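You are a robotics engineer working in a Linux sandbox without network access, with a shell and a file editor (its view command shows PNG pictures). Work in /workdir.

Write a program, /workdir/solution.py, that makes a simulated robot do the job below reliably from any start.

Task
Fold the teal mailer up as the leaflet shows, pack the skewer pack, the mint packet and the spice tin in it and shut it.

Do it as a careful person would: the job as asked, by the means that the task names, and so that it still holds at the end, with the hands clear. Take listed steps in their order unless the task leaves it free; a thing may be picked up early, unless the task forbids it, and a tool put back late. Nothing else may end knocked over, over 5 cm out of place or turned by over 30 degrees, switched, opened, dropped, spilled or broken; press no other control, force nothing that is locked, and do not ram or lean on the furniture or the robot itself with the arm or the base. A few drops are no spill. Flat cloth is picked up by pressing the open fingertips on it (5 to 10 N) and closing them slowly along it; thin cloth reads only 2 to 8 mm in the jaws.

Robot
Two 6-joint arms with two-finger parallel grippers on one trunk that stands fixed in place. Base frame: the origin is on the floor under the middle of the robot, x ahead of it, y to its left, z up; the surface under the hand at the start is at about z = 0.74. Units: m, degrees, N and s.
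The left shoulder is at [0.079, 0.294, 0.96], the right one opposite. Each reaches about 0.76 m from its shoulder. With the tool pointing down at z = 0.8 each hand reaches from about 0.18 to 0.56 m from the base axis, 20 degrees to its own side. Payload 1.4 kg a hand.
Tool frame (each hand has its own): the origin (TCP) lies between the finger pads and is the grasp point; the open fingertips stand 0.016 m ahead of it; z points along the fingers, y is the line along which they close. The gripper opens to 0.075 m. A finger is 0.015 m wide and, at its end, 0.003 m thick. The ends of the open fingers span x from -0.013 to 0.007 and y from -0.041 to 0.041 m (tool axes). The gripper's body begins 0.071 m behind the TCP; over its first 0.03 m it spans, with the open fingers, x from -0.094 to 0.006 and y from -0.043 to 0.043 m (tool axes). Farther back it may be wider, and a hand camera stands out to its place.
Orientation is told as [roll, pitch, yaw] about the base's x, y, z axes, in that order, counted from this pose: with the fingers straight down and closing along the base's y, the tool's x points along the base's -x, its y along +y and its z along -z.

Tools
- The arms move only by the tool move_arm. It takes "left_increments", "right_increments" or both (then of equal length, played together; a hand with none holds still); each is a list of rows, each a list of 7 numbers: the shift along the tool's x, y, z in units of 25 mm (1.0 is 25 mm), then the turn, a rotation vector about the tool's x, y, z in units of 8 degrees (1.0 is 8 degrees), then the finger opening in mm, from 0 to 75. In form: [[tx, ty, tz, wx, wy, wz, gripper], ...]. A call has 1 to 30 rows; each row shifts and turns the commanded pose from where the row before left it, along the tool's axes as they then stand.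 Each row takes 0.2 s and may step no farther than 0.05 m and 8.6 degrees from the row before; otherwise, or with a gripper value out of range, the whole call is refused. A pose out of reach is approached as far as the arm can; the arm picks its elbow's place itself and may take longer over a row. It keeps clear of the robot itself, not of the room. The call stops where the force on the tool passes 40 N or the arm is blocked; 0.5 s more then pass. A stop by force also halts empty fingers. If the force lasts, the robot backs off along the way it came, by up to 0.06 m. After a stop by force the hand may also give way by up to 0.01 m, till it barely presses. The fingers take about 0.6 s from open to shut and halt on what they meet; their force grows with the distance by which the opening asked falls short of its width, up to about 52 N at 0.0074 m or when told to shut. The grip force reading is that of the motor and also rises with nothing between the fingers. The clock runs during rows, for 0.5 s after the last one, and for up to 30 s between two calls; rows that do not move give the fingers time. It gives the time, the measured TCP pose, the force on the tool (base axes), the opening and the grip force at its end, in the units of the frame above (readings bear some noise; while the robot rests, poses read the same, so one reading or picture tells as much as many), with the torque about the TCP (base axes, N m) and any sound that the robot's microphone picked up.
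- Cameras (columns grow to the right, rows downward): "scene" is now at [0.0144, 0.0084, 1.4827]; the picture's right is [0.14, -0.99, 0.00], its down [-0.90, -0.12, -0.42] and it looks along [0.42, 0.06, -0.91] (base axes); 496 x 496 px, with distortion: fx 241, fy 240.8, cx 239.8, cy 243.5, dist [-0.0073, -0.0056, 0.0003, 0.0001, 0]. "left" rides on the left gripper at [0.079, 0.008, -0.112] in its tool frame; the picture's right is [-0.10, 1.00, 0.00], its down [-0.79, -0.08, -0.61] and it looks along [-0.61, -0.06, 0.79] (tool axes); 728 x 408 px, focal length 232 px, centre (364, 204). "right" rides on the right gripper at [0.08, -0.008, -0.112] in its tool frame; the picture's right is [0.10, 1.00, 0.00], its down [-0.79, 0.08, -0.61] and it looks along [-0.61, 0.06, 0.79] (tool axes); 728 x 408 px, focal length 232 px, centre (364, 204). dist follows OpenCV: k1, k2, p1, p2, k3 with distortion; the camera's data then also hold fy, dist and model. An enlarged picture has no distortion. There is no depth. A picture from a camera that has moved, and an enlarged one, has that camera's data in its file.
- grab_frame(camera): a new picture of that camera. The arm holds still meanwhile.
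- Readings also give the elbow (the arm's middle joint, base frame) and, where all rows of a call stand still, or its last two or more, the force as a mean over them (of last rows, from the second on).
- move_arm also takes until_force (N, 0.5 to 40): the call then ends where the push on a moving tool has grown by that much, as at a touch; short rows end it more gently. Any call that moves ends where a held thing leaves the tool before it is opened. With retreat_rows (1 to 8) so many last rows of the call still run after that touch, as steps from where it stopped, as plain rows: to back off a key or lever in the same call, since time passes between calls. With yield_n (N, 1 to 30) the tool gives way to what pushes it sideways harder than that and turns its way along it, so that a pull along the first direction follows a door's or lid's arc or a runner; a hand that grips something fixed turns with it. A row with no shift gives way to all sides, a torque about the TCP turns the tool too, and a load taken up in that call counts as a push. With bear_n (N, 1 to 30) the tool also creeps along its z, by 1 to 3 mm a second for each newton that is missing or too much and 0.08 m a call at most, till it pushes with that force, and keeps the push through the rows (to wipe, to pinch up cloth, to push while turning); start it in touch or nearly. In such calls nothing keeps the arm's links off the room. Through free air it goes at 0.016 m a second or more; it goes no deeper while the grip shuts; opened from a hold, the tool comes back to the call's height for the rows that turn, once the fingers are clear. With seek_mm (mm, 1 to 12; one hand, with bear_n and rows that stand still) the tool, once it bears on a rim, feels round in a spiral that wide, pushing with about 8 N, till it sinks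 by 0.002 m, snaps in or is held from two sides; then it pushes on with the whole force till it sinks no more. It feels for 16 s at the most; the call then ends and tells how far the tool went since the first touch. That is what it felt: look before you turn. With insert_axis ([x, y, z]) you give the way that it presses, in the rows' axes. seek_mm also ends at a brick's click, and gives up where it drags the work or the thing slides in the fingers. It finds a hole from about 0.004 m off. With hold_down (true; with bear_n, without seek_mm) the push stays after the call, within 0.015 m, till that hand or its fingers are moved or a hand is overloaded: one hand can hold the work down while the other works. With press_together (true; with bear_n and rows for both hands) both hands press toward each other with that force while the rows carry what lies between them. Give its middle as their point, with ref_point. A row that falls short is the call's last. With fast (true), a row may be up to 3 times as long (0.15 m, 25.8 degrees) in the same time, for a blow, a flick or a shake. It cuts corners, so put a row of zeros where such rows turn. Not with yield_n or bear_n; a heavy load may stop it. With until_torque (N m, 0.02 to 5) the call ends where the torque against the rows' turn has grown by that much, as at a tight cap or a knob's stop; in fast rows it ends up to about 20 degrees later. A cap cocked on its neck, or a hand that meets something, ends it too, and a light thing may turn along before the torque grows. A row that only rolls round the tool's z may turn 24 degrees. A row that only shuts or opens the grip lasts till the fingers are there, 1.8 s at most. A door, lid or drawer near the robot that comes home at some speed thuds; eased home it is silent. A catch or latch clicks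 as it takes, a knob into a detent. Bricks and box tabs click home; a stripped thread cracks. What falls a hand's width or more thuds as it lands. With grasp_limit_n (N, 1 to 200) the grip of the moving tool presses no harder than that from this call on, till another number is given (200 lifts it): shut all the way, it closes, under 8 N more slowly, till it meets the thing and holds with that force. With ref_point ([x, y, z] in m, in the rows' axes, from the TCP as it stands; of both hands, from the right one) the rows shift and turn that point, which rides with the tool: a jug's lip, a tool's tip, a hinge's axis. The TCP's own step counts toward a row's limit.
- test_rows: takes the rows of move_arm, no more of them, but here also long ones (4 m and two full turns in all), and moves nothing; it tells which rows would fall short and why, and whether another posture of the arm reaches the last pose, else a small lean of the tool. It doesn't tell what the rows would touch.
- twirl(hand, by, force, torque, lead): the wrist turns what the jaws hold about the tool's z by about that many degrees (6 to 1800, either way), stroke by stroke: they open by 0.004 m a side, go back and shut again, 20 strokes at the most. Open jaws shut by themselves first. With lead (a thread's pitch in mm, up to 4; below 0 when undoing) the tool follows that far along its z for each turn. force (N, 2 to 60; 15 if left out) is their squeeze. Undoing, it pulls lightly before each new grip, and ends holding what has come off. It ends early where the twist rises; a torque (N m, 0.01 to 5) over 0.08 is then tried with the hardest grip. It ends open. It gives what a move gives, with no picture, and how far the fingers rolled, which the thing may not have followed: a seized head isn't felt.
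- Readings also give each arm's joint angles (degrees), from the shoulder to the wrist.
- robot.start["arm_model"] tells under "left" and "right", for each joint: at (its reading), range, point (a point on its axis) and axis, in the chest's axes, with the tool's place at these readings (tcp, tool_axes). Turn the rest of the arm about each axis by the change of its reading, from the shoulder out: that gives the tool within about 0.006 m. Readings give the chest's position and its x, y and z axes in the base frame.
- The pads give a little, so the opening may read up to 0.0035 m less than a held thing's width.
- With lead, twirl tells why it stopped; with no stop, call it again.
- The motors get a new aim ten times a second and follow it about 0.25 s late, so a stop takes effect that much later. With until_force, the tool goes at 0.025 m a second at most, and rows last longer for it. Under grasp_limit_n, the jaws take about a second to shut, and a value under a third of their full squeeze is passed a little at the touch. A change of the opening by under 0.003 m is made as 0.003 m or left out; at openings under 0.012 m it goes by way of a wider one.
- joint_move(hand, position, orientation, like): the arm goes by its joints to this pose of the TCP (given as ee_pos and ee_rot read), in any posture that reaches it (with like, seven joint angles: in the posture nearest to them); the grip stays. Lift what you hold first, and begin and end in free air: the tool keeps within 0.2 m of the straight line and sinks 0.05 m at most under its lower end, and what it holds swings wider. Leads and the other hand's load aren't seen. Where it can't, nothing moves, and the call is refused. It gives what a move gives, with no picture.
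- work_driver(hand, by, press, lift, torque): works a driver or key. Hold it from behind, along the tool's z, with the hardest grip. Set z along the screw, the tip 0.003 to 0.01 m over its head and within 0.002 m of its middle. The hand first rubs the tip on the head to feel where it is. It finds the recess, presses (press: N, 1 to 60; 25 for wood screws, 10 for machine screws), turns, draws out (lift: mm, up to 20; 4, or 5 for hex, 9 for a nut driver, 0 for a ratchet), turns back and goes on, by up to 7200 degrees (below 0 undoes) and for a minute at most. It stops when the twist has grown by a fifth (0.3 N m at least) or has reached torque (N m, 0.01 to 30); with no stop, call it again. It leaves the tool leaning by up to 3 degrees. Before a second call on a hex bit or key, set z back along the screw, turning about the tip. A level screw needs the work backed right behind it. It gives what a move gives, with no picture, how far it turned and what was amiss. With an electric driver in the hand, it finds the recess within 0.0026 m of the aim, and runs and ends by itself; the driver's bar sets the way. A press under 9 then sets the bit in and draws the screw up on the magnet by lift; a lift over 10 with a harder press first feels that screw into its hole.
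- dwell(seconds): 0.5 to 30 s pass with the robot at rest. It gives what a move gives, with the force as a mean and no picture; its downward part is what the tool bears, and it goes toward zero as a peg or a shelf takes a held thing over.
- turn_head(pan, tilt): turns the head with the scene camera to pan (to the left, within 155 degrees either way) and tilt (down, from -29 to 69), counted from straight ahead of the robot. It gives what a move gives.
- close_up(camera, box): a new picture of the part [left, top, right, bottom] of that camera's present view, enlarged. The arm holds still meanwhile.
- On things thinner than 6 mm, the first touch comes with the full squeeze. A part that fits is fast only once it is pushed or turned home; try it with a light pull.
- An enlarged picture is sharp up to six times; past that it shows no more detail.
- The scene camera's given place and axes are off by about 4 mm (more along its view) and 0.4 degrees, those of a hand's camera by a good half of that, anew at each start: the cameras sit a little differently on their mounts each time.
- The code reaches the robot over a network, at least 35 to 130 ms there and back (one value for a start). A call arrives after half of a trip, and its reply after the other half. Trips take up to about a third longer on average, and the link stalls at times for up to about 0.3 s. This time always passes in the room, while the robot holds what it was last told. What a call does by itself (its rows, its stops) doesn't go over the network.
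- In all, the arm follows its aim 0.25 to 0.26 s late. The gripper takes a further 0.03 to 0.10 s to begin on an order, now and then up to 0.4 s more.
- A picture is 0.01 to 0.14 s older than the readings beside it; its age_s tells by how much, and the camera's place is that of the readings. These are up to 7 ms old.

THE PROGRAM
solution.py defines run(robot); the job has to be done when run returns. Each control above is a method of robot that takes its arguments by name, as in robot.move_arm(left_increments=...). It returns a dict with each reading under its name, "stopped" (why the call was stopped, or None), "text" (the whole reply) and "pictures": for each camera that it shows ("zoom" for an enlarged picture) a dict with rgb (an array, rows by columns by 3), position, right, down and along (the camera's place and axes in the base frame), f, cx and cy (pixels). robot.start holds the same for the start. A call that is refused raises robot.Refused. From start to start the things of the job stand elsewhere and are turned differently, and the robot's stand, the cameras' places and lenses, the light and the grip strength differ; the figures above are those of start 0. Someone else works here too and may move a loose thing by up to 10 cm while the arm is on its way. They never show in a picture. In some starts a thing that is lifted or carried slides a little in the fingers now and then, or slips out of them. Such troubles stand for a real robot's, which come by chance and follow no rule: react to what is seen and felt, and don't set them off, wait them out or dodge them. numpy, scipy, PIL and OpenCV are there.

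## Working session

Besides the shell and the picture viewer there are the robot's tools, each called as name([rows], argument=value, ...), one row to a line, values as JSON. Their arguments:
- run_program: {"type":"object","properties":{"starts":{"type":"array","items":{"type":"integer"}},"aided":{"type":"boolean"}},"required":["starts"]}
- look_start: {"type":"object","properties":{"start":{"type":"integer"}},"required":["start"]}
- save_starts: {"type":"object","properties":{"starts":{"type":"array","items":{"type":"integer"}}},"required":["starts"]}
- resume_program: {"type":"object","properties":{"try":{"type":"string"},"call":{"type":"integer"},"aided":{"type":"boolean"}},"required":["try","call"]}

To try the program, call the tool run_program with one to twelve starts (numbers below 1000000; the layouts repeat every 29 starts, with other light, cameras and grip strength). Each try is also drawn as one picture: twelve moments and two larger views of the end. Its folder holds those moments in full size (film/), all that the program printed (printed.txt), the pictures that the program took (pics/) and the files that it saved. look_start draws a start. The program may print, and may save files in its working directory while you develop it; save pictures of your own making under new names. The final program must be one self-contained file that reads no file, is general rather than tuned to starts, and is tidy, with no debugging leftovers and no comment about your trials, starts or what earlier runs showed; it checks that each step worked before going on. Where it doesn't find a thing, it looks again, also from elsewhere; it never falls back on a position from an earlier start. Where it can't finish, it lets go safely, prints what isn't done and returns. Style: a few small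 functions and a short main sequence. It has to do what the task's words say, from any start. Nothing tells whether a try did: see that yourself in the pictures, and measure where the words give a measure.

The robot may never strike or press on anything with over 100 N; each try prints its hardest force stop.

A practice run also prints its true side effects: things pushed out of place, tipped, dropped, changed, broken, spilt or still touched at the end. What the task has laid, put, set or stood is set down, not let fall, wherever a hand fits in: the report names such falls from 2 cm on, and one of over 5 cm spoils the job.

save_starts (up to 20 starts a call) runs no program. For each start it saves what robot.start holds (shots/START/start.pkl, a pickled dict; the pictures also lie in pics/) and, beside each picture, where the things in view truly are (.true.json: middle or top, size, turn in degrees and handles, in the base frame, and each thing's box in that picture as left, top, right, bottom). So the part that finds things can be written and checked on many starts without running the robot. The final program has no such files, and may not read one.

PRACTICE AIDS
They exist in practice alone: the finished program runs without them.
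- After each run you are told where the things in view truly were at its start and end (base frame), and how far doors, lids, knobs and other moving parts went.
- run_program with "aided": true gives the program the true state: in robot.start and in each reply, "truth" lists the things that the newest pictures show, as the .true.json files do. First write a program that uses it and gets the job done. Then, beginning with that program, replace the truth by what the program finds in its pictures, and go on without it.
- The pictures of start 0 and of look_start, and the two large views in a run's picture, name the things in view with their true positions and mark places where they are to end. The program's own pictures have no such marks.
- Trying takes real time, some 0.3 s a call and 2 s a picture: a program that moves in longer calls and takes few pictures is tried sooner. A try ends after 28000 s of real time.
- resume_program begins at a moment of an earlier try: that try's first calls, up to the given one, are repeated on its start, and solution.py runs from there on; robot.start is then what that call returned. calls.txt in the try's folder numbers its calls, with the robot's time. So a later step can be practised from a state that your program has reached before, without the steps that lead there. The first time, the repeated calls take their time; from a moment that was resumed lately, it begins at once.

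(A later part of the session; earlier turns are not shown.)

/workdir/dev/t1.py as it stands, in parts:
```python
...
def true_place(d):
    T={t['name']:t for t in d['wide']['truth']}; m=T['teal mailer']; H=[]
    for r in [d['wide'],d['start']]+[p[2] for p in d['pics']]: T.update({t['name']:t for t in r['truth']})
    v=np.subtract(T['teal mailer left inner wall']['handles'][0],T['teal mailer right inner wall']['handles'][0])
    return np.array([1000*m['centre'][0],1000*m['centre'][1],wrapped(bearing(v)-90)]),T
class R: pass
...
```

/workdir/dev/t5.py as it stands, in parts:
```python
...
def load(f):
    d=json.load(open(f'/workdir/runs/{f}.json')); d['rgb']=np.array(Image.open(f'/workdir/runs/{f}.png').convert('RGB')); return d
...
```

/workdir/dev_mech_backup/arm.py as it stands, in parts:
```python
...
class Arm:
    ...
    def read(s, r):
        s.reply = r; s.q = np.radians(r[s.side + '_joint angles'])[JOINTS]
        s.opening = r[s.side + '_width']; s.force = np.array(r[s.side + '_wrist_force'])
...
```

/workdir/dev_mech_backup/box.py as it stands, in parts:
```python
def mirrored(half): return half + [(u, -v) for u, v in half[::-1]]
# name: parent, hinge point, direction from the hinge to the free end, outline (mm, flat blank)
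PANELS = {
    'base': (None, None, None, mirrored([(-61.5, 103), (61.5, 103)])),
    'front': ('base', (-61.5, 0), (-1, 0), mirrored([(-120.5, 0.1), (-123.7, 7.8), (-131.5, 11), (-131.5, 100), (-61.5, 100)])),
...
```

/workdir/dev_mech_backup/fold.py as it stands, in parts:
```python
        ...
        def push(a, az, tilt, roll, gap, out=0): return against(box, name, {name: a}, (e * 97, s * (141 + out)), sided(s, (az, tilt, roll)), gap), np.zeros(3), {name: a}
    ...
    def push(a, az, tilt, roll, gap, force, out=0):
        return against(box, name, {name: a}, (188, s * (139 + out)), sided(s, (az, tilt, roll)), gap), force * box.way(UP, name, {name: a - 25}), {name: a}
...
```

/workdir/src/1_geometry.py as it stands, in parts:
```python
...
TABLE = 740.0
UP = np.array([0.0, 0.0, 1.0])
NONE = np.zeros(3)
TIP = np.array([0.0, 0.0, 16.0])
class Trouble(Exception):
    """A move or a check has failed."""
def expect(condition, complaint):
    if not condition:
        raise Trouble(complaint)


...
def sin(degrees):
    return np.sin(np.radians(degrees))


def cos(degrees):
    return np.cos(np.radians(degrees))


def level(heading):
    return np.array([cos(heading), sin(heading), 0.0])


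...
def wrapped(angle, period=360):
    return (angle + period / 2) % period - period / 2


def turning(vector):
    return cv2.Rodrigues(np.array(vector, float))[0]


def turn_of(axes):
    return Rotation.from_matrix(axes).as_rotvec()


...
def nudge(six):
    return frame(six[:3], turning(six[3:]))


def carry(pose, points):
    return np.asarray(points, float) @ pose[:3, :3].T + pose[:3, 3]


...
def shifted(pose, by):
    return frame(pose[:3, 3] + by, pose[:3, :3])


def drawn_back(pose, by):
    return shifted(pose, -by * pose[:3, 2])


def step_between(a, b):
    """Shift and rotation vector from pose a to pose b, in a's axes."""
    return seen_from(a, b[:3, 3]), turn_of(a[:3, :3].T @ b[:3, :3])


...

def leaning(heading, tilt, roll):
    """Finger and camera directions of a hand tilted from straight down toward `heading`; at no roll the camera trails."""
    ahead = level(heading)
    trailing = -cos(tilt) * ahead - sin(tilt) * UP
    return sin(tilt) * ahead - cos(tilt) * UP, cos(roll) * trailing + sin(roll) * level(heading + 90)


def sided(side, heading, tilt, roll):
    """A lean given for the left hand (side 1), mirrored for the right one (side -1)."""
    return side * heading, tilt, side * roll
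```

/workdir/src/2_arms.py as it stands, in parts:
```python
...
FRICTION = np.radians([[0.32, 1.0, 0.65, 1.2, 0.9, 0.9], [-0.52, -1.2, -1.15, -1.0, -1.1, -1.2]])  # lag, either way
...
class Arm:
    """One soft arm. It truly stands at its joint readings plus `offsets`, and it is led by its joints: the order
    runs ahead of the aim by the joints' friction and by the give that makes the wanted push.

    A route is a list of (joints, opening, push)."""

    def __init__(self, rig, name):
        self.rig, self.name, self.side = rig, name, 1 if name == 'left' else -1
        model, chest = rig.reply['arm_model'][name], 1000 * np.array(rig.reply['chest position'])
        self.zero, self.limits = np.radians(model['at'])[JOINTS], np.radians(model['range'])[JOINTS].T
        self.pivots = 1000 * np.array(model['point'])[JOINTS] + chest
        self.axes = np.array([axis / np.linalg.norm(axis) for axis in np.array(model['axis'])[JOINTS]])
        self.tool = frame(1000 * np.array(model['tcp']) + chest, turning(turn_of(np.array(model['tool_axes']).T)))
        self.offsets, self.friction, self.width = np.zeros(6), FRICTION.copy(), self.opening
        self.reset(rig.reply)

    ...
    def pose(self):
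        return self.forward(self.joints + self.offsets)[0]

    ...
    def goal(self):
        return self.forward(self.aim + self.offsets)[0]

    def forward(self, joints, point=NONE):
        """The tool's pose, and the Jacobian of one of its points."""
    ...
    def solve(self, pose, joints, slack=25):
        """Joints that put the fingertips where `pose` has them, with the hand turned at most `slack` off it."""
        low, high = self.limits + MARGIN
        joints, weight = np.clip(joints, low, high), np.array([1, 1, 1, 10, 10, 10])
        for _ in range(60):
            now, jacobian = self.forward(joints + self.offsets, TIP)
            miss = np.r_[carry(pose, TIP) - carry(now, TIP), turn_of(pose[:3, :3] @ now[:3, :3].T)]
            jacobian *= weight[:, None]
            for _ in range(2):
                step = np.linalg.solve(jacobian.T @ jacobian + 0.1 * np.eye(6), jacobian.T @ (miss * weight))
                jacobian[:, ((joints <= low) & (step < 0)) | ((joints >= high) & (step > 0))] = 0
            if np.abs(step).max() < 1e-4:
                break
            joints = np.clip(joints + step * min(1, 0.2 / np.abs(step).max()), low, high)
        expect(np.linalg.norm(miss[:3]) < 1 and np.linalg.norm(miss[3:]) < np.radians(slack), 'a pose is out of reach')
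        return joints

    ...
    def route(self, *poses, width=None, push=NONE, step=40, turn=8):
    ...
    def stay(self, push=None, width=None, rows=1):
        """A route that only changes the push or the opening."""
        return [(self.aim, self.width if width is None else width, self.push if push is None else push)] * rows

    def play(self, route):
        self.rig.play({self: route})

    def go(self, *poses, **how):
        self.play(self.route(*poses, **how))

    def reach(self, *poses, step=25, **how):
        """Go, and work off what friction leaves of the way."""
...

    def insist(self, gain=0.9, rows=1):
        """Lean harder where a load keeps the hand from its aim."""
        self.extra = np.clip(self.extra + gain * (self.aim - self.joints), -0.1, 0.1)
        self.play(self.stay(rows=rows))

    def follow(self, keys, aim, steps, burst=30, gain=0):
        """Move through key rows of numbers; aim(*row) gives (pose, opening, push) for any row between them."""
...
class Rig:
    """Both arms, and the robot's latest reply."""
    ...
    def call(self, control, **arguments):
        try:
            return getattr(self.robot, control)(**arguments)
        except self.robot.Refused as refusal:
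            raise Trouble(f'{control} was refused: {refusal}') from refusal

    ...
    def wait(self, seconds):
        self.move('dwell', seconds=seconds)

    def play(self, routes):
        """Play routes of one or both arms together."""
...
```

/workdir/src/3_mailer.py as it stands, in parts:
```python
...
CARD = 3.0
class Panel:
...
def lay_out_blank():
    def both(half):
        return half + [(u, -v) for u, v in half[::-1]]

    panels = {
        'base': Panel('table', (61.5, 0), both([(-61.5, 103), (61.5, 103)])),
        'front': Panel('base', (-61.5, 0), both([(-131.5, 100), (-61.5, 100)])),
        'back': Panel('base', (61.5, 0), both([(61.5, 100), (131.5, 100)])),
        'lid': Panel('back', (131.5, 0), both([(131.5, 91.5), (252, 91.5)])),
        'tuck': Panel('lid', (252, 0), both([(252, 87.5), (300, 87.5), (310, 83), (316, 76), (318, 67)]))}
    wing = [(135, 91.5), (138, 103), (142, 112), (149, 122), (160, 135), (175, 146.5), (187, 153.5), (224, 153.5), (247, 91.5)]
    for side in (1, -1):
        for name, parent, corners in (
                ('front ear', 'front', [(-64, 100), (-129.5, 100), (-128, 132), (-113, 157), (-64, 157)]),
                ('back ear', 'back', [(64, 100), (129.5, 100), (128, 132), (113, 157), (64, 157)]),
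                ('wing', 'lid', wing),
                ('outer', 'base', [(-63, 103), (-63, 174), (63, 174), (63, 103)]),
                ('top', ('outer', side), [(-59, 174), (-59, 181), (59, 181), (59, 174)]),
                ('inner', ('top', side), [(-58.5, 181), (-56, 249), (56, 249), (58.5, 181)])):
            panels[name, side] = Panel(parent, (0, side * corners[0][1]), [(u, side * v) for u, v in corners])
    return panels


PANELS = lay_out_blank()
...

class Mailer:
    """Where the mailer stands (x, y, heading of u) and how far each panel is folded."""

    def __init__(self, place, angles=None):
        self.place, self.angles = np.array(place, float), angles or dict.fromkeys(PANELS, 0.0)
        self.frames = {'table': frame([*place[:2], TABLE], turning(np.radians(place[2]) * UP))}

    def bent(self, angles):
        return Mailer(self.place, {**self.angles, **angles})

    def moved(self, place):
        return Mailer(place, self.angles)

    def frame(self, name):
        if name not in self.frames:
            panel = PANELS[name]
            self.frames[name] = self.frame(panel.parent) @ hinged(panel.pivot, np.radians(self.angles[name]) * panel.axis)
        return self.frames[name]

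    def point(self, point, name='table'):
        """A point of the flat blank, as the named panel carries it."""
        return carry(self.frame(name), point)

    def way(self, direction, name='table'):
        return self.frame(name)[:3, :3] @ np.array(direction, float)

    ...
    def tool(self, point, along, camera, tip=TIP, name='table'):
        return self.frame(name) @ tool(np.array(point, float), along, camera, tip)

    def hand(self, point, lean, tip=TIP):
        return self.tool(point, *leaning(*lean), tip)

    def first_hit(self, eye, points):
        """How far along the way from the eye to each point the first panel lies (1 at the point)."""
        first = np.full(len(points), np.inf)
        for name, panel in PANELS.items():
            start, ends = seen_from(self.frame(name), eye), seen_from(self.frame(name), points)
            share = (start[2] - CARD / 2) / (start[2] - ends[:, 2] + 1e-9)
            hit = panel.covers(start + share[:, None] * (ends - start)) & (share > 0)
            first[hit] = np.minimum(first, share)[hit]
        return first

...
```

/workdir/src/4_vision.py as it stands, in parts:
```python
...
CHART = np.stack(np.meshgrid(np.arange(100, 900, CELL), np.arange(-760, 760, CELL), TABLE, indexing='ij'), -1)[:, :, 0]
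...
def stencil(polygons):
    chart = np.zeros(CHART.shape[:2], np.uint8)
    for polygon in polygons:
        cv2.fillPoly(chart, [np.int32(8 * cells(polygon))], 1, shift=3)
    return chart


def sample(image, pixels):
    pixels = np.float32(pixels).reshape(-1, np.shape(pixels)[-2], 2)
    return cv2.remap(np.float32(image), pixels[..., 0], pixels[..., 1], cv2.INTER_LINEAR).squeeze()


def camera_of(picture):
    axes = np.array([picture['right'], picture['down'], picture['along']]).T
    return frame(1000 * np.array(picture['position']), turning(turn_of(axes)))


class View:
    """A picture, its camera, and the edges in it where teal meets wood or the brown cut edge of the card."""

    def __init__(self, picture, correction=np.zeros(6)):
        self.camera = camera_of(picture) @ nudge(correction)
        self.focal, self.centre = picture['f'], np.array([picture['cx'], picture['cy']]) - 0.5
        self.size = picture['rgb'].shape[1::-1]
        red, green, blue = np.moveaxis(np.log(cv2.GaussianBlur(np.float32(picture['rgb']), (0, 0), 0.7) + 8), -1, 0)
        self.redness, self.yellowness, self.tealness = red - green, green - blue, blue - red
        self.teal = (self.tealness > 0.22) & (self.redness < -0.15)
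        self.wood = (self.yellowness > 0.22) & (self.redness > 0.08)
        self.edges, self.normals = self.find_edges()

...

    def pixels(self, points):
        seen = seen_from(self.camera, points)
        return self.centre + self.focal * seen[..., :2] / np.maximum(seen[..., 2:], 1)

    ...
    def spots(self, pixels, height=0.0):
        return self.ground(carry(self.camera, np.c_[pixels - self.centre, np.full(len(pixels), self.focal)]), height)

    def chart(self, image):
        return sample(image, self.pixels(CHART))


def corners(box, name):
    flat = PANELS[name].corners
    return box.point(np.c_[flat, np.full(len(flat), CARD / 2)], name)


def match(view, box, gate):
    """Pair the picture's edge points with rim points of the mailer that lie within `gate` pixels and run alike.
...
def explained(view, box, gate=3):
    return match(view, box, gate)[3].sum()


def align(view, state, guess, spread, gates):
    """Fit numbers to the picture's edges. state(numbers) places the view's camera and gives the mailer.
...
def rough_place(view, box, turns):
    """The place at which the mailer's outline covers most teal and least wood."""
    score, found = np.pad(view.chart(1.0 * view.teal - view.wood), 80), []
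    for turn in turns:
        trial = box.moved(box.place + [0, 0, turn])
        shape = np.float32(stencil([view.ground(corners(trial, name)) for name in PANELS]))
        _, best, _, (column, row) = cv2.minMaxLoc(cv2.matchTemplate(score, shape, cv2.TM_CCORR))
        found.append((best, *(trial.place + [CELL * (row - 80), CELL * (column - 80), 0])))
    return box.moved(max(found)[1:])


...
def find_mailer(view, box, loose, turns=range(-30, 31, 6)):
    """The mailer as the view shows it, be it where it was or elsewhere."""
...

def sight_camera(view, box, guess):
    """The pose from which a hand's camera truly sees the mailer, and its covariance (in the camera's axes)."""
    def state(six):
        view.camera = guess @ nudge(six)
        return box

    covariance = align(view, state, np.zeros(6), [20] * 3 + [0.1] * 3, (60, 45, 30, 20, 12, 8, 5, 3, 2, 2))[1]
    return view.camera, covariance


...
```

View /tmp/m.png

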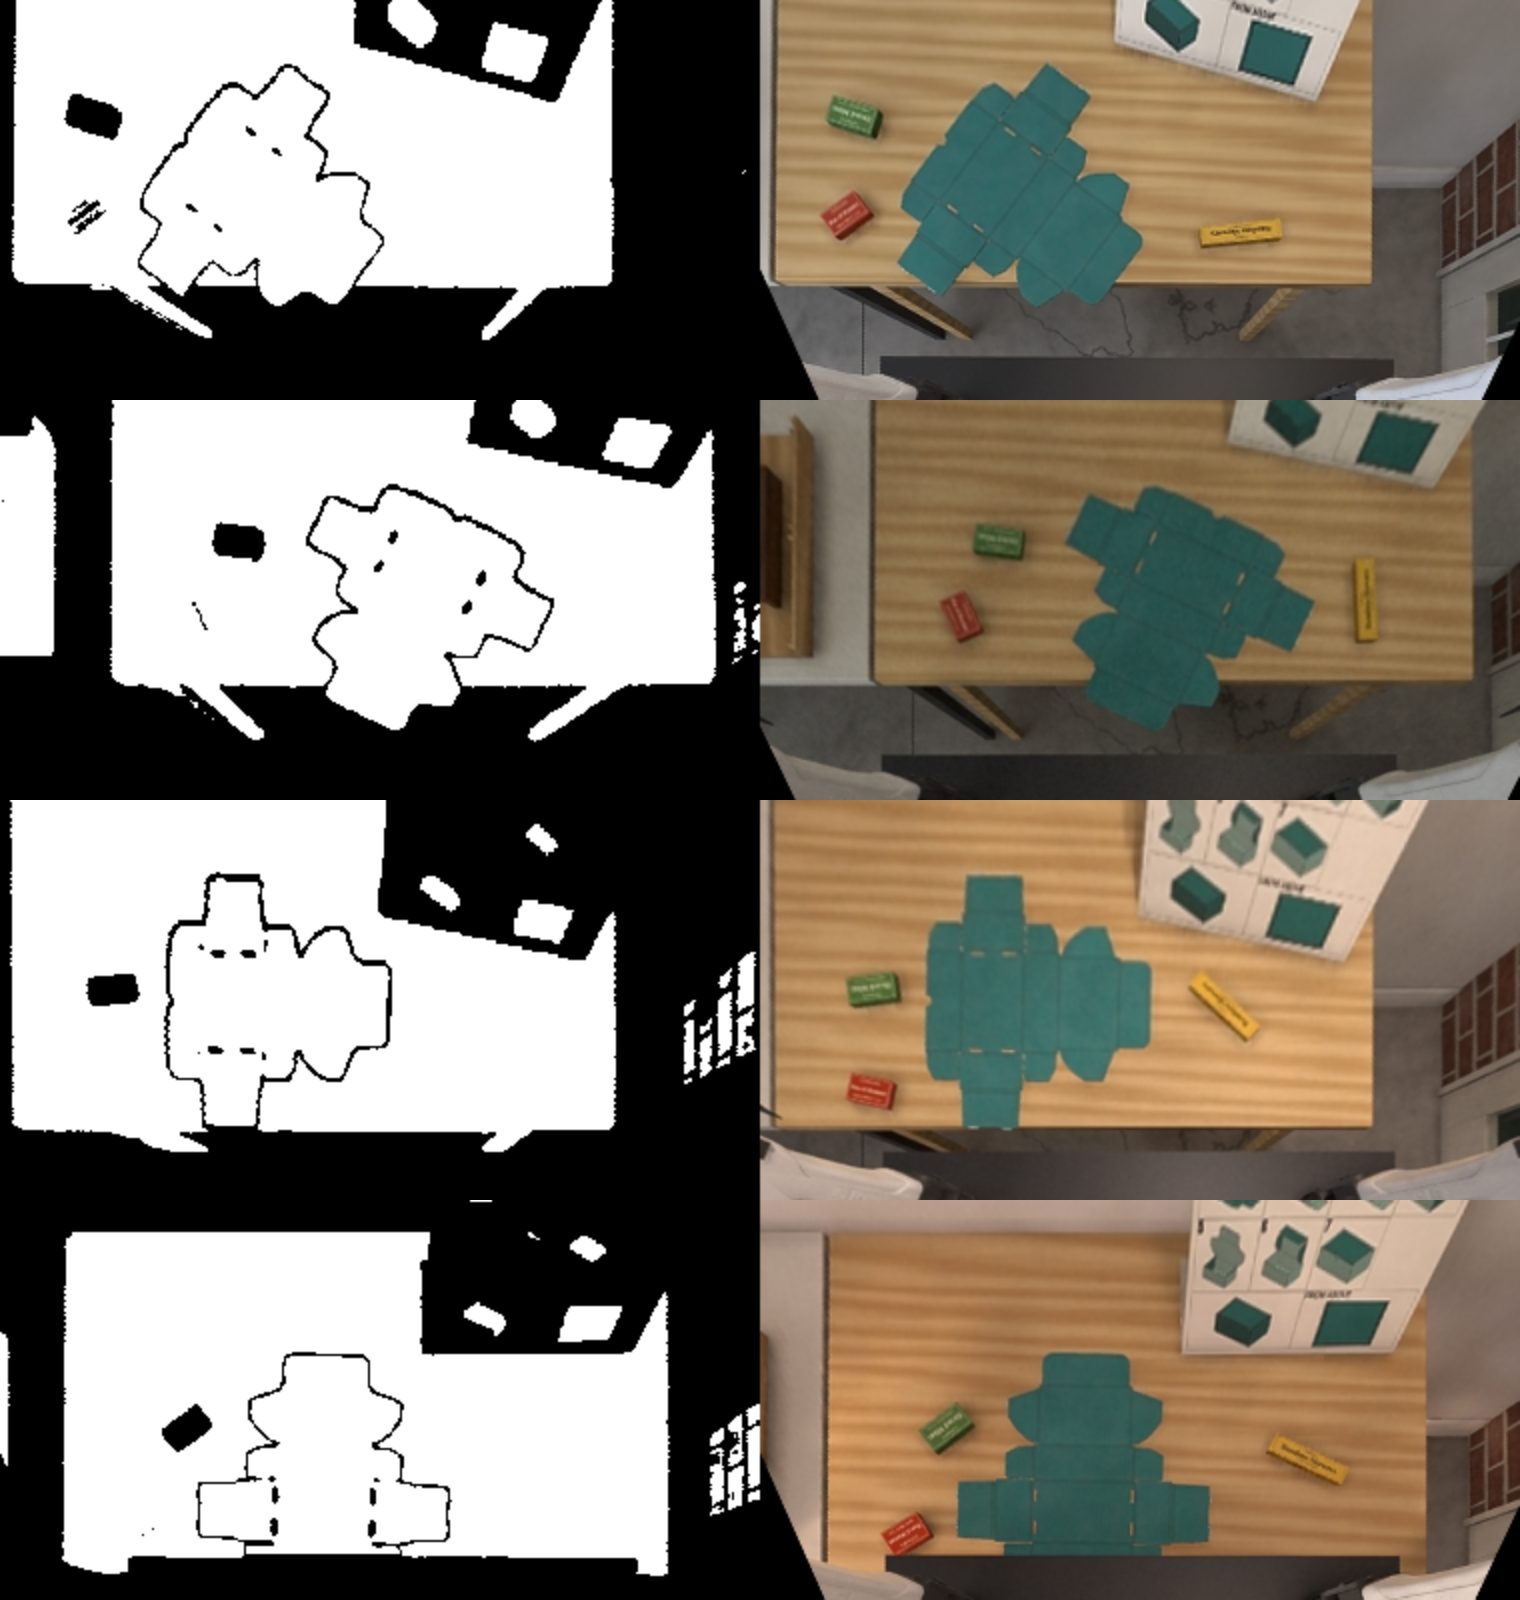

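```bash
cd /workdir && python3 - <<'E'
s=open('src/2_arms.py').read()
s=s.replace('''    """One soft arm. It truly stands at its joint readings plus `offsets`, and it is led by its joints: the order
    runs ahead of the aim by the joints' friction and by the give that makes the wanted push.
''','''    """One soft arm. It truly stands off its readings by `errors` (six joint angles and a shift). It is led by its
    joints: the order runs ahead of the aim by the joints' friction and by the give that makes the wanted push.
''')
s=s.replace("self.offsets, self.friction, self.width = np.zeros(6), FRICTION.copy(), self.opening","self.errors, self.friction, self.width = np.zeros(9), FRICTION.copy(), self.opening")
s=s.replace("return self.forward(self.joints + self.offsets)[0]","return self.truly(self.joints, self.errors)")
s=s.replace("""        return self.forward(self.aim + self.offsets)[0]
""","""        return self.truly(self.aim, self.errors)

    def truly(self, joints, errors):
        return shifted(self.forward(joints + errors[:6])[0], errors[6:])
""")
s=s.replace("""self.forward(joints + self.offsets, TIP)
            miss = np.r_[carry(pose, TIP) - carry(now, TIP), turn_of""","""self.forward(joints + self.errors[:6], TIP)
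            miss = np.r_[carry(pose, TIP) - carry(now, TIP) - self.errors[6:], turn_of""")
s=s.replace("""    def insist(self, gain=0.9, rows=1):
        \"\"\"Lean harder where a load keeps the hand from its aim.\"\"\"
        self.extra = np.clip(self.extra + gain * (self.aim - self.joints), -0.1, 0.1)
        self.play(self.stay(rows=rows))
""","""    def lean_in(self, gain):
        self.extra = np.clip(self.extra + gain * (self.aim - self.joints), -0.1, 0.1)

    def insist(self, times=3):
        \"\"\"Lean harder where a load keeps the hand from its aim.\"\"\"
        for _ in range(times):
            self.lean_in(0.9)
            self.play(self.stay())

    def press(self, pose, force, gap=14):
        \"\"\"Come down gently on a pose, and bear on it.\"\"\"
        self.reach(shifted(pose, gap * UP), step=20)
        self.play(self.route(pose, step=4) + [(self.solve(pose, self.aim), self.width, -n * UP) for n in (1, 2, 3, force)])

    def ease(self):
        self.extra = np.zeros(6)
        self.play(self.stay(self.push / 2) + self.stay(NONE))

    def lift(self, height=100):
        self.ease()
        self.go(shifted(self.goal, height * UP))

    def pinch(self, what, push=NONE):
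        self.play(self.stay(push, 0, rows=4))
        expect(1 < self.opening < 6, f'the fingers missed the {what}')

    def let_go(self, back=60, width=40):
        self.ease()
        self.play(self.stay(width=width, rows=2))
        self.go(drawn_back(self.goal, back), step=20)
""")
s=s.replace("            self.extra = np.clip(self.extra + gain * (self.aim - self.joints), -0.1, 0.1)\n\n\nclass Rig","            self.lean_in(gain)\n\n\nclass Rig")
open('src/2_arms.py','w').write(s)

s=open('src/1_geometry.py').read()
s=s.replace('''def leaning(heading''','''def finger(offset):
    """The tip of one finger, in the tool's axes, when the hand is open twice the offset."""
    return TIP + [0, offset, 0]


def leaning(heading''')
open('src/1_geometry.py','w').write(s)

s=open('src/3_mailer.py').read()
s=s.replace('''    def first_hit(''','''    def pinching(self, name, point, heading, side=-1):
        """The pose with the fingertips on both faces of a panel; `heading` is the fingers' way in the flat blank."""
        return self.tool((*point, CARD / 2), level(heading), level(heading + 90 * side), name=name)

    def behind(self, name, point, lean, gap):
        """The pose with the shut fingertips `gap` off a point of a panel's outer face."""
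        axes = self.hand(NONE, lean)[:3, :3]
        thickness = np.abs(self.way(UP, name) @ axes) @ [6, 3, 0]
        return tool(self.point((*point, -gap - thickness), name), axes[:, 2], axes[:, 0])

    def astride(self, side, point, tilt, lean, tip=TIP):
        """The pose with the jaws across a side wall; the fingers `tilt` toward the base and `lean` toward the lid."""
        inward, ahead = np.array([0, -side * sin(tilt), -cos(tilt)]), level(0)
        return self.tool(point, cos(lean) * inward + sin(lean) * ahead, sin(lean) * inward - cos(lean) * ahead, tip)

    def corners(self, name):
        flat = PANELS[name].corners
        return self.point(np.c_[flat, np.full(len(flat), CARD / 2)], name)

    def first_hit(''')
s=s.replace('''class Mailer:''','''def both(name, value):
    return {(name, 1): value, (name, -1): value}


class Mailer:''')
s=s.replace("    def both(half):","    def mirrored(half):").replace(", both([(",", mirrored([(")
open('src/3_mailer.py','w').write(s)

s=open('src/4_vision.py').read()
s=s.replace('''def corners(box, name):
    flat = PANELS[name].corners
    return box.point(np.c_[flat, np.full(len(flat), CARD / 2)], name)


''','').replace("corners(trial, name)","trial.corners(name)")
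s=s.replace("""    def __init__(self, picture, correction=np.zeros(6)):
        self.camera = camera_of(picture) @ nudge(correction)
""","""    def __init__(self, picture):
        axes = np.array([picture['right'], picture['down'], picture['along']]).T
        self.camera = frame(1000 * np.array(picture['position']), turning(turn_of(axes)))
""").replace('''def camera_of(picture):
    axes = np.array([picture['right'], picture['down'], picture['along']]).T
    return frame(1000 * np.array(picture['position']), turning(turn_of(axes)))


''','')
i=s.index("def sight_camera")
s=s[:i]+'''def sight_camera(view, box, guess, spread=(20, 20, 20, 0.1, 0.1, 0.1), gates=(60, 45, 30, 20, 12, 8, 5, 3, 2, 2)):
    """The pose from which a camera truly sees the mailer, and its covariance (in the camera's axes)."""
    def state(six):
        view.camera = guess @ nudge(six)
        return box

    covariance = align(view, state, np.zeros(6), spread, gates)[1]
    return view.camera, covariance


def calibrate(arm, box, shots):
    """Find an arm's errors, and its camera's place on the hand, from (joints, view) shots of the flat blank."""
    mount = np.linalg.inv(arm.forward(shots[0][0])[0]) @ shots[0][1].camera
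    spread, unsteady = np.repeat([0.06, 0.06, 15, 2.5, 0.005], 3), np.diag(np.repeat([1.2, 0.004], 3) ** 2)

    def cameras(numbers):
        return [arm.truly(joints, numbers[:9]) @ mount @ nudge(numbers[9:]) for joints, _ in shots]

    def misses(numbers):
        return np.concatenate([np.linalg.solve(np.linalg.cholesky(covariance + unsteady), np.concatenate(step_between(seen, camera)))
                               for (seen, covariance), camera in zip(sights, cameras(numbers))] + [numbers / spread])

    numbers = np.r_[arm.errors, np.zeros(6)]
    for _ in range(2):
        sights = [sight_camera(view, box, camera) for (_, view), camera in zip(shots, cameras(numbers))]
        fit = least_squares(misses, numbers, x_scale=spread, loss='cauchy', f_scale=2.5, max_nfev=25)
        numbers = fit.x
    expect(np.median(np.abs(fit.fun)) < 1.2, f'the {arm.name} camera gives no steady sight of the blank')
    arm.errors, arm.mount = numbers[:9], mount @ nudge(numbers[9:])


def table_top(view, box):
    """The free part of the table, on the chart, and the x of its near edge."""
    coloured = np.uint8(view.chart((view.yellowness > 0.22) | (view.redness > 0.3) | view.teal) > 0.5)
    solid = cv2.morphologyEx(cv2.morphologyEx(coloured, cv2.MORPH_CLOSE, np.ones((3, 3))), cv2.MORPH_OPEN, np.ones((15, 15)))
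    patches = cv2.connectedComponents(solid)[1]
    top = patches == np.median(patches[stencil([box.corners('back')]) > 0])
    edge = np.median(CHART[top.argmax(0)[top.any(0)], 0, 0]) + 8
    return top & (CHART[..., 0] > edge), edge


GOODS = {'skewer pack': (158, 36, 16), 'mint packet': (95, 52, 16), 'spice tin': (85, 55, 17)}  # in the order of packing


def colour_of(view, name):
    return {'skewer pack': (view.yellowness > 0.6) & (view.redness > 0.1) & (view.redness < 0.43),
            'mint packet': (view.yellowness > 0.24) & (view.redness < 0.03),
            'spice tin': view.redness > 0.43}[name]


def outline_of(name, place, margin=0):
    half = np.array(GOODS[name][:2]) / 2 + margin
    return carry(frame([*place[:2], 0], turning(np.radians(place[2]) * UP)), [(*half * way, 0) for way in ((1, 1), (-1, 1), (-1, -1), (1, -1))])


def find_good(view, name, height=0):
    """Places (x, y, heading) of patches that have the colour and size of one of the goods, lying `height` over the table."""
    length, width, thickness = GOODS[name]
    mask = cv2.morphologyEx(np.uint8(colour_of(view, name)), cv2.MORPH_OPEN, np.ones((3, 3)))
    mask = cv2.morphologyEx(mask, cv2.MORPH_CLOSE, np.ones((7, 7)))
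    for contour in cv2.findContours(mask, cv2.RETR_EXTERNAL, cv2.CHAIN_APPROX_NONE)[0]:
        centre, sides, heading = cv2.minAreaRect(np.float32(view.spots(contour[:, 0], height + thickness / 2)[:, :2]))
        if abs(max(sides) - length - 4) < 15 and abs(min(sides) - width - 4) < 15:
            yield np.array([*centre, heading + 90 * (sides[1] > sides[0])])
'''
open('src/4_vision.py','w').write(s)
E
cat > src/5_job.py <<'E'


# ---------------------------------------------------------------- looking

LOOKS = [((300, 170, 200), (-20, 5, 0)), ((420, 150, 140), (-60, 25, 30)), ((410, 150, 140), (-90, 15, 0)),
         ((450, 220, 140), (0, 35, 0)), ((500, 150, 140), (-45, 45, -60)), ((420, 190, 140), (-65, 50, -90)),
         ((340, 150, 140), (-85, 50, -60)), ((430, 240, 110), (-90, 8, -90)), ((320, 190, 160), (-20, 15, -70)),
         ((330, 200, 140), (-40, 10, 75)), ((540, 200, 150), (-30, 40, 0)), ((480, 130, 110), (-80, 44, -20))]


class Job(Rig):
    """The rig, and what it has last seen of the table, the mailer and the goods."""

    def __init__(self, robot):
        super().__init__(robot)
        self.box, self.goods, self.scene, self.eye, self.table, self.edge = None, {}, None, None, None, None

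    def picture(self, camera):
        return View(self.call('grab_frame', camera=camera)['pictures'][camera])

    def zoom(self, points, margin):
        """A close-up of the scene round some points, with a margin in pixels."""
        pixels = self.scene.pixels(np.reshape(points, (-1, 3)))
        window = np.clip([pixels.min(0) - margin, pixels.max(0) + margin], 0, self.scene.size).astype(int)
        view = View(self.call('close_up', camera='scene', box=window.ravel().tolist())['pictures']['zoom'])
        view.camera = view.camera @ self.eye
        return view

    def overview(self):
        return self.zoom([(x, y, TABLE) for x in (200, 800) for y in (-620, 620)], 0)

    def close_view(self):
        return self.zoom(np.vstack([self.box.corners(name) for name in PANELS]), 12)

    def look(self, loose=(), **expected):
        """Find the mailer anew; `loose` tells by how many degrees panels may be off what is expected."""
        loose = {**{name: 2 for name, angle in self.box.angles.items() if angle}, **dict(loose)}
        for attempt in range(4):
            view = self.overview() if attempt == 2 else self.close_view()
            before, self.box = self.box, find_mailer(view, self.box, loose, range(-30, 31, 6) if attempt < 2 else range(0, 360, 6))
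            if np.linalg.norm(self.box.place[:2] - before.place[:2]) < 30 and explained(view, self.box) > 0.4 * len(view.edges) + 60:
                return self.box
        raise Trouble('the mailer is not to be made out')

    def expect_bent(self, angles, spread):
        """Look how far the named panels have come to stand off these angles."""
        self.box = self.box.bent(angles)
        return self.look(dict.fromkeys(angles, spread))

    def stand_back(self):
        """Swing both arms out of the scene camera's sight."""
        routes = {}
        for arm in self.arms:
            end = arm.solve(tool(np.array([310, 300 * arm.side, 960]), *leaning(0, 0, 0)), np.radians([0, 10, 90, 70, 90, 0]))
            end[0] = -np.radians(68)
            count = int(np.abs(end - arm.aim).max() / 0.12) + 2
            routes[arm] = [(joints, arm.width, NONE) for joints in np.linspace(arm.aim, end, count)[1:]]
        self.play(routes)

    def find(self, name):
        """Where one of the goods lies on the table: seen close, else in the whole scene, else by a hand's camera."""
        def views():
            if name in self.goods:
                yield self.zoom([*self.goods[name][:2], TABLE], 50)
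            yield self.overview()
            self.stand_back()
            yield self.overview()
            for arm in self.arms:
                arm.go(tool(np.array([330, 380 * arm.side, 960]), *leaning(0, 0, 0)))
                yield self.from_hand(arm)
                self.stand_back()

        table = cv2.dilate(np.uint8(self.table), np.ones((21, 21)))
        for view in views():
            for place in find_good(view, name):
                if (table & stencil([outline_of(name, place)])).any():
                    self.goods[name] = place
                    return place
        raise Trouble(f'the {name} is not to be found')

    def from_hand(self, arm):
        self.wait(0.5)
        view = self.picture(arm.name)
        view.camera = arm.pose @ arm.mount
        return view


def survey(job):
    """Find the flat blank and the table, and with the blank's known size the scene camera's true distance."""
    job.call('turn_head', pan=0, tilt=61)
    job.stand_back()
    job.scene, job.eye = job.picture('scene'), np.eye(4)
    job.box = find_mailer(job.overview(), Mailer([450, 0, 0]), {}, range(0, 360, 6))
    job.look()
    view = job.close_view()
    given = view.camera

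    def state(numbers):
        view.camera = given @ nudge([0, 0, numbers[3], 0, 0, 0])
        return job.box.moved(numbers[:3])

    numbers = align(view, state, [*job.box.place, 0], [5, 5, 1, 6], (3, 2, 2))[0]
    job.box, job.eye = state(numbers), np.linalg.inv(given) @ view.camera
    job.table, job.edge = table_top(job.overview(), job.box)


def calibrate_arms(job):
    """Look at the blank with both hands' cameras from many poses, to learn where the hands truly are."""
    box, shots = job.look(), {arm: [] for arm in job.arms}
    for (x, y, height), lean in LOOKS:
        job.play({arm: arm.route(tool(np.array([x, arm.side * y, TABLE + height]), *leaning(*sided(arm.side, *lean))), width=75)
                  for arm in job.arms})
        job.wait(1)
        for arm in job.arms:
            shots[arm].append((arm.joints, job.picture(arm.name)))
    job.stand_back()
    expect(np.abs(job.look().place - box.place).max() < 2, 'the blank has been moved')
    for arm in job.arms:
        calibrate(arm, box, shots[arm])
E
sed -i "s/    def look(self, loose=(), \*\*expected):/    def look(self, loose=()):/" src/5_job.py
sed -i "s/self.errors, self.friction, self.width = np.zeros(9), FRICTION.copy(), self.opening/self.errors, self.mount, self.friction, self.width = np.zeros(9), None, FRICTION.copy(), self.opening/" src/2_arms.py
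cat > dev/t8.py <<'E'
exec(open('/workdir/dev/t1.py').read().split("if __name__")[0])
for r,n in (('065',0),('065',6),('065',23),('063',12),('063',14),('063',24)):
    d=pickle.load(open(f'/workdir/runs/{r}_start{n}/data.pkl','rb')); tp,T=true_place(d); t0=time.time()
    wide=View(d['wide']['pictures']['zoom']); box=find_mailer(wide,Mailer([450,0,0]),{},range(0,360,6))
    view=View(d['zooms'][0]['pictures']['zoom']); box=find_mailer(view,box,{}); given=view.camera
    def state(numbers):
        view.camera = given @ nudge([0, 0, numbers[3], 0, 0, 0]); return box.moved(numbers[:3])
    numbers,cov = align(view, state, [*box.place, 0], [5, 5, 1, 6], (3, 2, 2)); box=state(numbers); wide.camera=view.camera
    top,edge=table_top(wide,box); print(n,box.place-tp,'eye',numbers[3].round(1),np.sqrt(cov[3,3]).round(1),'edge',edge,top.sum())
    for name in GOODS: print('   ',name,[np.r_[p[:2]-1000*np.array(T[name]['centre'][:2]),wrapped(p[2]-T[name]['yaw'],90)] for p in find_good(wide,name)])
    ro=R(); ro.start=d['start']; rig=Rig(ro)
    for arm in rig.arms:
        shots=[]
        for name,reply,p in d['pics']:
            rig.reply=reply
            if name==arm.name: shots.append((arm.joints,View(p['pictures'][name])))
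        calibrate(arm,box,shots); print('   ',np.degrees(arm.errors[:6]),arm.errors[6:],arm.mount[:3,3],round(time.time()-t0))
E
python3 dev/t8.py
```

```text
0 [ 4.6 -1.2 -0.1] eye 2.5 0.7 edge 204.0 40641
    skewer pack [array([ 3.7, -2.3,  0.5])]
    mint packet [array([ 5.9, -0.7, -0.1])]
    spice tin [array([ 6. , -1.5, -1.9])]
    [-0.1 -1.2  0.6 -4.   0.2 -1.4] [-11.7  -3.8  -3.8] [  81.2    9.8 -114.2] 4
    [ 0.1 -1.2  0.7 -0.8  1.4  2.1] [ 1.5  1.4 -4.1] [  80.4   -7.7 -114.4] 8
6 [5.5 2.6 0.1] eye -0.7 0.9 edge 200.0 45943
    skewer pack [array([ 9.1, -2.2, -0.2])]
    mint packet [array([6.7, 6. , 0.4])]
    spice tin [array([ 3.5,  6.2, -1.7])]
    [-0.9 -0.9 -0.1  1.9 -1.2  1.9] [ 8.5  2.6 -6.3] [  80.     7.6 -116.3] 4
    [ 0.  -1.1  0.2 -2.7 -0.3 -0.6] [-6.8 -0.3 -2.1] [  79.7   -9.4 -111.6] 8
23 [4.7 2.3 0.1] eye -9.7 0.9 edge 244.0 41127
    skewer pack [array([ 7.4, -1.8, -0.3])]
    mint packet [array([7.2, 7. , 1. ])]
    spice tin [array([3.8, 5.7, 0.9])]
    [ 0.6 -0.2 -0.4  1.9  2.  -0.9] [10.6  0.5 -4.9] [  79.3   10.4 -113.7] 4
    [ 0.1 -0.2 -0.3  0.5 -0.1  1.2] [ 5.6 -3.5 -0.8] [  82.9   -9.5 -115.3] 8
12 [-4.  -6.2 -0. ] eye -7.0 0.7 edge 192.0 41098
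    skewer pack [array([ -2.9, -10.7,   0.1])]
    mint packet [array([-2.1, -3. , -1. ])]
    spice tin [array([-3.9, -1.7, -0.7])]
    [ 0.  -0.9 -0.3  3.1  0.  -1.9] [ 3.9 -5.5 -6.9] [  78.5    9.4 -112. ] 3
    [ 0.9 -1.3  1.3 -1.9  1.9  3.9] [-6.6 -7.1 -0.1] [  81.8   -8.  -112. ] 5
14 [-5.7  2.5 -0.5] eye -7.1 0.9 edge 332.0 38047
    skewer pack [array([-8.1, -0.5,  1. ])]
    mint packet [array([-3.5,  4. , -0.7])]
    spice tin [array([-5. ,  4.4, -0.9])]
    [ 1.5  0.3 -1.9  1.5  0.5  3. ] [-6.7 12.  -2.9] [  85.8   10.4 -113. ] 3
    [-0.2 -0.7  1.3 -1.3 -2.5  4. ] [-7.8 -8.9 -1.4] [  80.1   -6.7 -113.6] 6
24 [-1.7 -0.1  0.1] eye -6.1 0.8 edge 336.0 38310
    skewer pack [array([-1.1, -4. ,  0.3])]
    mint packet [array([0.1, 2.1, 1. ])]
    spice tin [array([-1.6,  2.4, -0.8])]
    [ 0.7 -0.8 -0.2 -0.6  2.   2.5] [-8.1  2.2 -7.2] [  83.     7.  -111.8] 3
    [ 0.8 -0.4 -0.3  2.1  0.1  0.5] [ 6.3 -3.3 -4.9] [  83.9   -8.5 -112. ] 5
```

```bash
cd /workdir && cat > dev/t9.py <<'E'
exec(open('/workdir/dev/t1.py').read().split("if __name__")[0])
np.set_printoptions(precision=2)
def centroid(view,pic,reach=2.5):
    rgb=np.float32(pic['rgb']); warmth=rgb[...,0]-rgb[...,2]
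    ts=np.linspace(-reach,reach,11); P=np.array([sample(warmth,view.edges+t*view.normals) for t in ts]); G=np.maximum(np.diff(P,axis=0),0)**2+1e-6
    view.edges=view.edges+view.normals*((G*((ts[1:]+ts[:-1])/2)[:,None]).sum(0)/G.sum(0))[:,None]
def bias(view,box):
    cam,_=sight_camera(view,box,view.camera); e0=view.edges.copy(); out=[]
    for _ in range(4):
        rims,edges,normals,w=match(view,box,2); m=((view.pixels(box.rims(cam[:3,3])[rims])-edges)*normals).sum(1)
        def f(x):
            view.camera=cam@nudge(x[:6]); return np.sqrt(w)*(((view.pixels(box.rims(cam[:3,3])[rims])-edges)*normals).sum(1)-x[6])
        r=least_squares(f,np.zeros(7),x_scale=[1,1,1,.002,.002,.002,1]); cam=cam@nudge(r.x[:6]); view.camera=cam; view.edges=view.edges+view.normals*r.x[6]; out.append(r.x[6])
    return sum(out),np.sqrt(np.mean(r.fun**2))
for r,n in (('065',0),('065',6),('065',23),('063',12),('063',14),('063',24)):
    d=pickle.load(open(f'/workdir/runs/{r}_start{n}/data.pkl','rb')); tp,T=true_place(d); box=Mailer(tp)
    for mode in (0,1):
        res=[]
        for pic in [d['zooms'][0]['pictures']['zoom'],d['wide']['pictures']['zoom']]+[p[2]['pictures'][p[0]] for p in d['pics'][:4]]:
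            v=View(pic)
            if mode: centroid(v,pic)
            res.append(bias(v,box))
        print(n,mode,*np.array(res).T)
E
python3 dev/t9.py
```

```text
0 0 [0.48 0.68 0.5  0.59 0.11 0.17] [0.29 0.22 0.26 0.26 0.29 0.23]
0 1 [-0.08  0.1   0.11  0.22 -0.24 -0.14] [0.28 0.2  0.25 0.25 0.28 0.23]
6 0 [0.91 1.12 0.78 1.08 0.53 0.81] [0.31 0.23 0.27 0.3  0.34 0.36]
6 1 [-0.04  0.2  -0.17  0.04 -0.26 -0.16] [0.3  0.21 0.27 0.3  0.3  0.35]
23 0 [ 0.95  1.17  0.51  0.46 -0.48  0.56] [0.3  0.24 0.26 0.21 0.28 0.22]
23 1 [ 0.    0.21 -0.12 -0.25 -1.08 -0.15] [0.28 0.21 0.26 0.21 0.26 0.19]
12 0 [0.88 1.33 1.2  0.93 0.44 0.76] [0.32 0.24 0.33 0.29 0.28 0.3 ]
12 1 [-0.13  0.27  0.43  0.32 -0.21  0.12] [0.3  0.21 0.32 0.28 0.26 0.27]
14 0 [-0.14  0.42  1.29  0.73  1.09  1.06] [0.3  0.23 0.35 0.27 0.29 0.2 ]
14 1 [-0.67 -0.08  0.26 -0.04 -0.08  0.15] [0.3  0.21 0.33 0.23 0.29 0.19]
24 0 [ 0.54  0.92  1.27  0.65  1.18 -0.19] [0.34 0.23 0.27 0.31 0.29 0.28]
24 1 [-0.18  0.16  0.2   0.02  0.15 -0.75] [0.32 0.21 0.25 0.29 0.27 0.27]
```

```bash
cd /workdir && python3 - <<'E'
s=open('src/4_vision.py').read()
a=s.index("        self.edges, self.normals = self.find_edges()"); b=s.index("    def pixels(")
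s=s[:a]+'''        self.edges, self.normals = self.find_edges(np.float32(picture['rgb']) @ [1, 0, -1])

    def find_edges(self, warmth):
        rows, columns = np.nonzero(self.teal > cv2.erode(np.uint8(self.teal), cv2.getStructuringElement(cv2.MORPH_CROSS, (3, 3))))
        rows, columns = np.r_[0, 0, rows], np.r_[0, 0, columns]
        slope = np.stack(np.gradient(cv2.GaussianBlur(self.tealness, (0, 0), 1.2))[::-1], -1)[rows, columns]
        edges, normals = np.c_[columns, rows], -slope / (np.linalg.norm(slope, axis=1, keepdims=True) + 1e-6)
        warm = np.min([sample(self.tealness, edges + out * normals) for out in (1.8, 3.3)], 0) < -0.3
        outs = np.arange(-1.25, 4, 0.5)
        rise = np.diff([sample(warmth, edges + out * normals) for out in outs], axis=0).clip(0.01) ** 2
        edges = edges + normals * ((outs[1:] - 0.25) @ rise / rise.sum(0))[:, None]
        return edges[warm], normals[warm]

'''+s[b:]
open('src/4_vision.py','w').write(s)
E
python3 dev/t8.py; python3 dev/t5.py
```

```text
0 [ 4.5 -1.3 -0.1] eye 7.9 0.7 edge 204.0 40239
    skewer pack [array([ 4.5, -0.4,  0.5])]
    mint packet [array([ 6.8, -2.4, -0.1])]
    spice tin [array([ 7.3, -4.1, -1.9])]
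    [-0.1 -1.2  0.9 -4.3  0.3 -1.5] [-11.1  -5.2  -3. ] [  80.6    9.6 -114.6] 4
    [ 0.1 -1.1  1.  -1.2  1.5  2.1] [ 2.  2. -3.] [  79.7   -7.5 -114.6] 8
6 [6.  3.1 0.1] eye 8.7 0.9 edge 204.0 45079
    skewer pack [array([ 9.5,  3.4, -0.2])]
    mint packet [array([6.7, 2.9, 0.4])]
    spice tin [array([ 5.1,  2.1, -1.7])]
    [-0.8 -0.4 -0.2  1.9 -1.1  1.9] [10.8  2.  -4.2] [  79.2    7.3 -115.7] 4
    [-0.1 -0.4  0.2 -2.9 -0.2 -0.7] [-5.8  2.9 -0.8] [  78.8   -9.1 -112.6] 7
23 [ 4.  -0.3  0.1] eye -0.2 0.9 edge 244.0 40622
    skewer pack [array([ 6.8,  0.1, -0.3])]
    mint packet [array([6.3, 1.1, 1. ])]
    spice tin [array([ 5.2, -0.2,  0.9])]
    [ 0.6 -0.2  0.4  1.2  1.9 -0.9] [12.5 -2.5 -2.3] [  78.4   10.3 -113.7] 4
    [ 0.1  0.   0.8 -0.8 -0.1  1.1] [ 6.7 -3.1  3.9] [  80.8   -9.3 -114.5] 7
12 [-3.  -6.8 -0. ] eye -0.4 0.6 edge 192.0 40565
    skewer pack [array([-2.4, -8.1,  0.1])]
    mint packet [array([-2.2, -6. , -1. ])]
    spice tin [array([-2.3, -5.2, -0.7])]
    [-0.1 -1.1  0.2  3.   0.1 -1.9] [ 6.7 -7.9 -7.2] [  77.9    8.4 -112.2] 3
    [ 1.  -1.1  1.4 -2.3  2.1  3.9] [-6.7 -6.   2.1] [  80.7   -7.6 -111.7] 5
14 [-5.4  1.4 -0.6] eye -3.7 0.9 edge 332.0 37889
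    skewer pack [array([-8.1,  0.3,  1. ])]
    mint packet [array([-4.4,  1.7, -0.7])]
    spice tin [array([-5.1,  2. , -0.9])]
    [ 1.4  0.  -0.5  0.6  0.6  3. ] [-2.7  9.8 -0.6] [  82.9    9.6 -113.7] 3
    [-0.3 -0.1  1.4 -1.7 -2.1  3.6] [-8.7 -5.8  6.6] [  79.7   -7.3 -112.2] 6
24 [-2.2  0.8  0.1] eye 0.8 0.7 edge 336.0 37917
    skewer pack [array([-1.6, -0.4,  0.3])]
    mint packet [array([-1.3, -0.1,  1. ])]
    spice tin [array([-1.8, -0.4, -0.8])]
    [ 0.8 -0.4  0.5 -1.2  2.3  2.4] [-6.2  0.  -0.7] [  81.8    7.  -112. ] 3
    [ 0.8 -0.2  0.1  1.8  0.2  0.6] [ 8.  -1.6 -3.6] [  82.9   -8.5 -112.4] 5
045_start0/pics/064 [427.7   0.4  -1. ] {'base': 11, 'back': 12, 'front': 82} 1011 1243 0.4
049_start0/pics/114 [435.5  -3.3   3.7] {'back': 84, 'front': 82, 'lid': 0, 'tuck': 2, ('wing', 1): 14, ('wing', -1): 2, ('back ear', 1): -11, ('back ear', -1): -11, ('front ear', 1): -2, ('front ear', -1): -1} 1263 1777 0.9
050_start0/pics/220 [437.1  -3.4   3.7] {'back': 63, 'front': 69, 'lid': 0, ('back ear', 1): 94, ('back ear', -1): 95, ('front ear', 1): 92, ('front ear', -1): 89} 985 1656 0.9
053_start0/pics/325 [439.5  -3.    2.7] {'back': 82, 'front': 81, 'lid': 1} 775 1057 0.3
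057_start0/pics/406 [439.4  -2.3   3.1] {'lid': 0, 'tuck': 2, ('wing', 1): 13, ('wing', -1): 0, ('outer', 1): 88, ('outer', -1): 88, 'front': 91} 962 1104 0.5
061_start0/pics/466 [448.3   0.8   3.9] {'lid': 3, 'tuck': 56, ('wing', 1): 93, ('wing', -1): 96} 702 970 0.5
```

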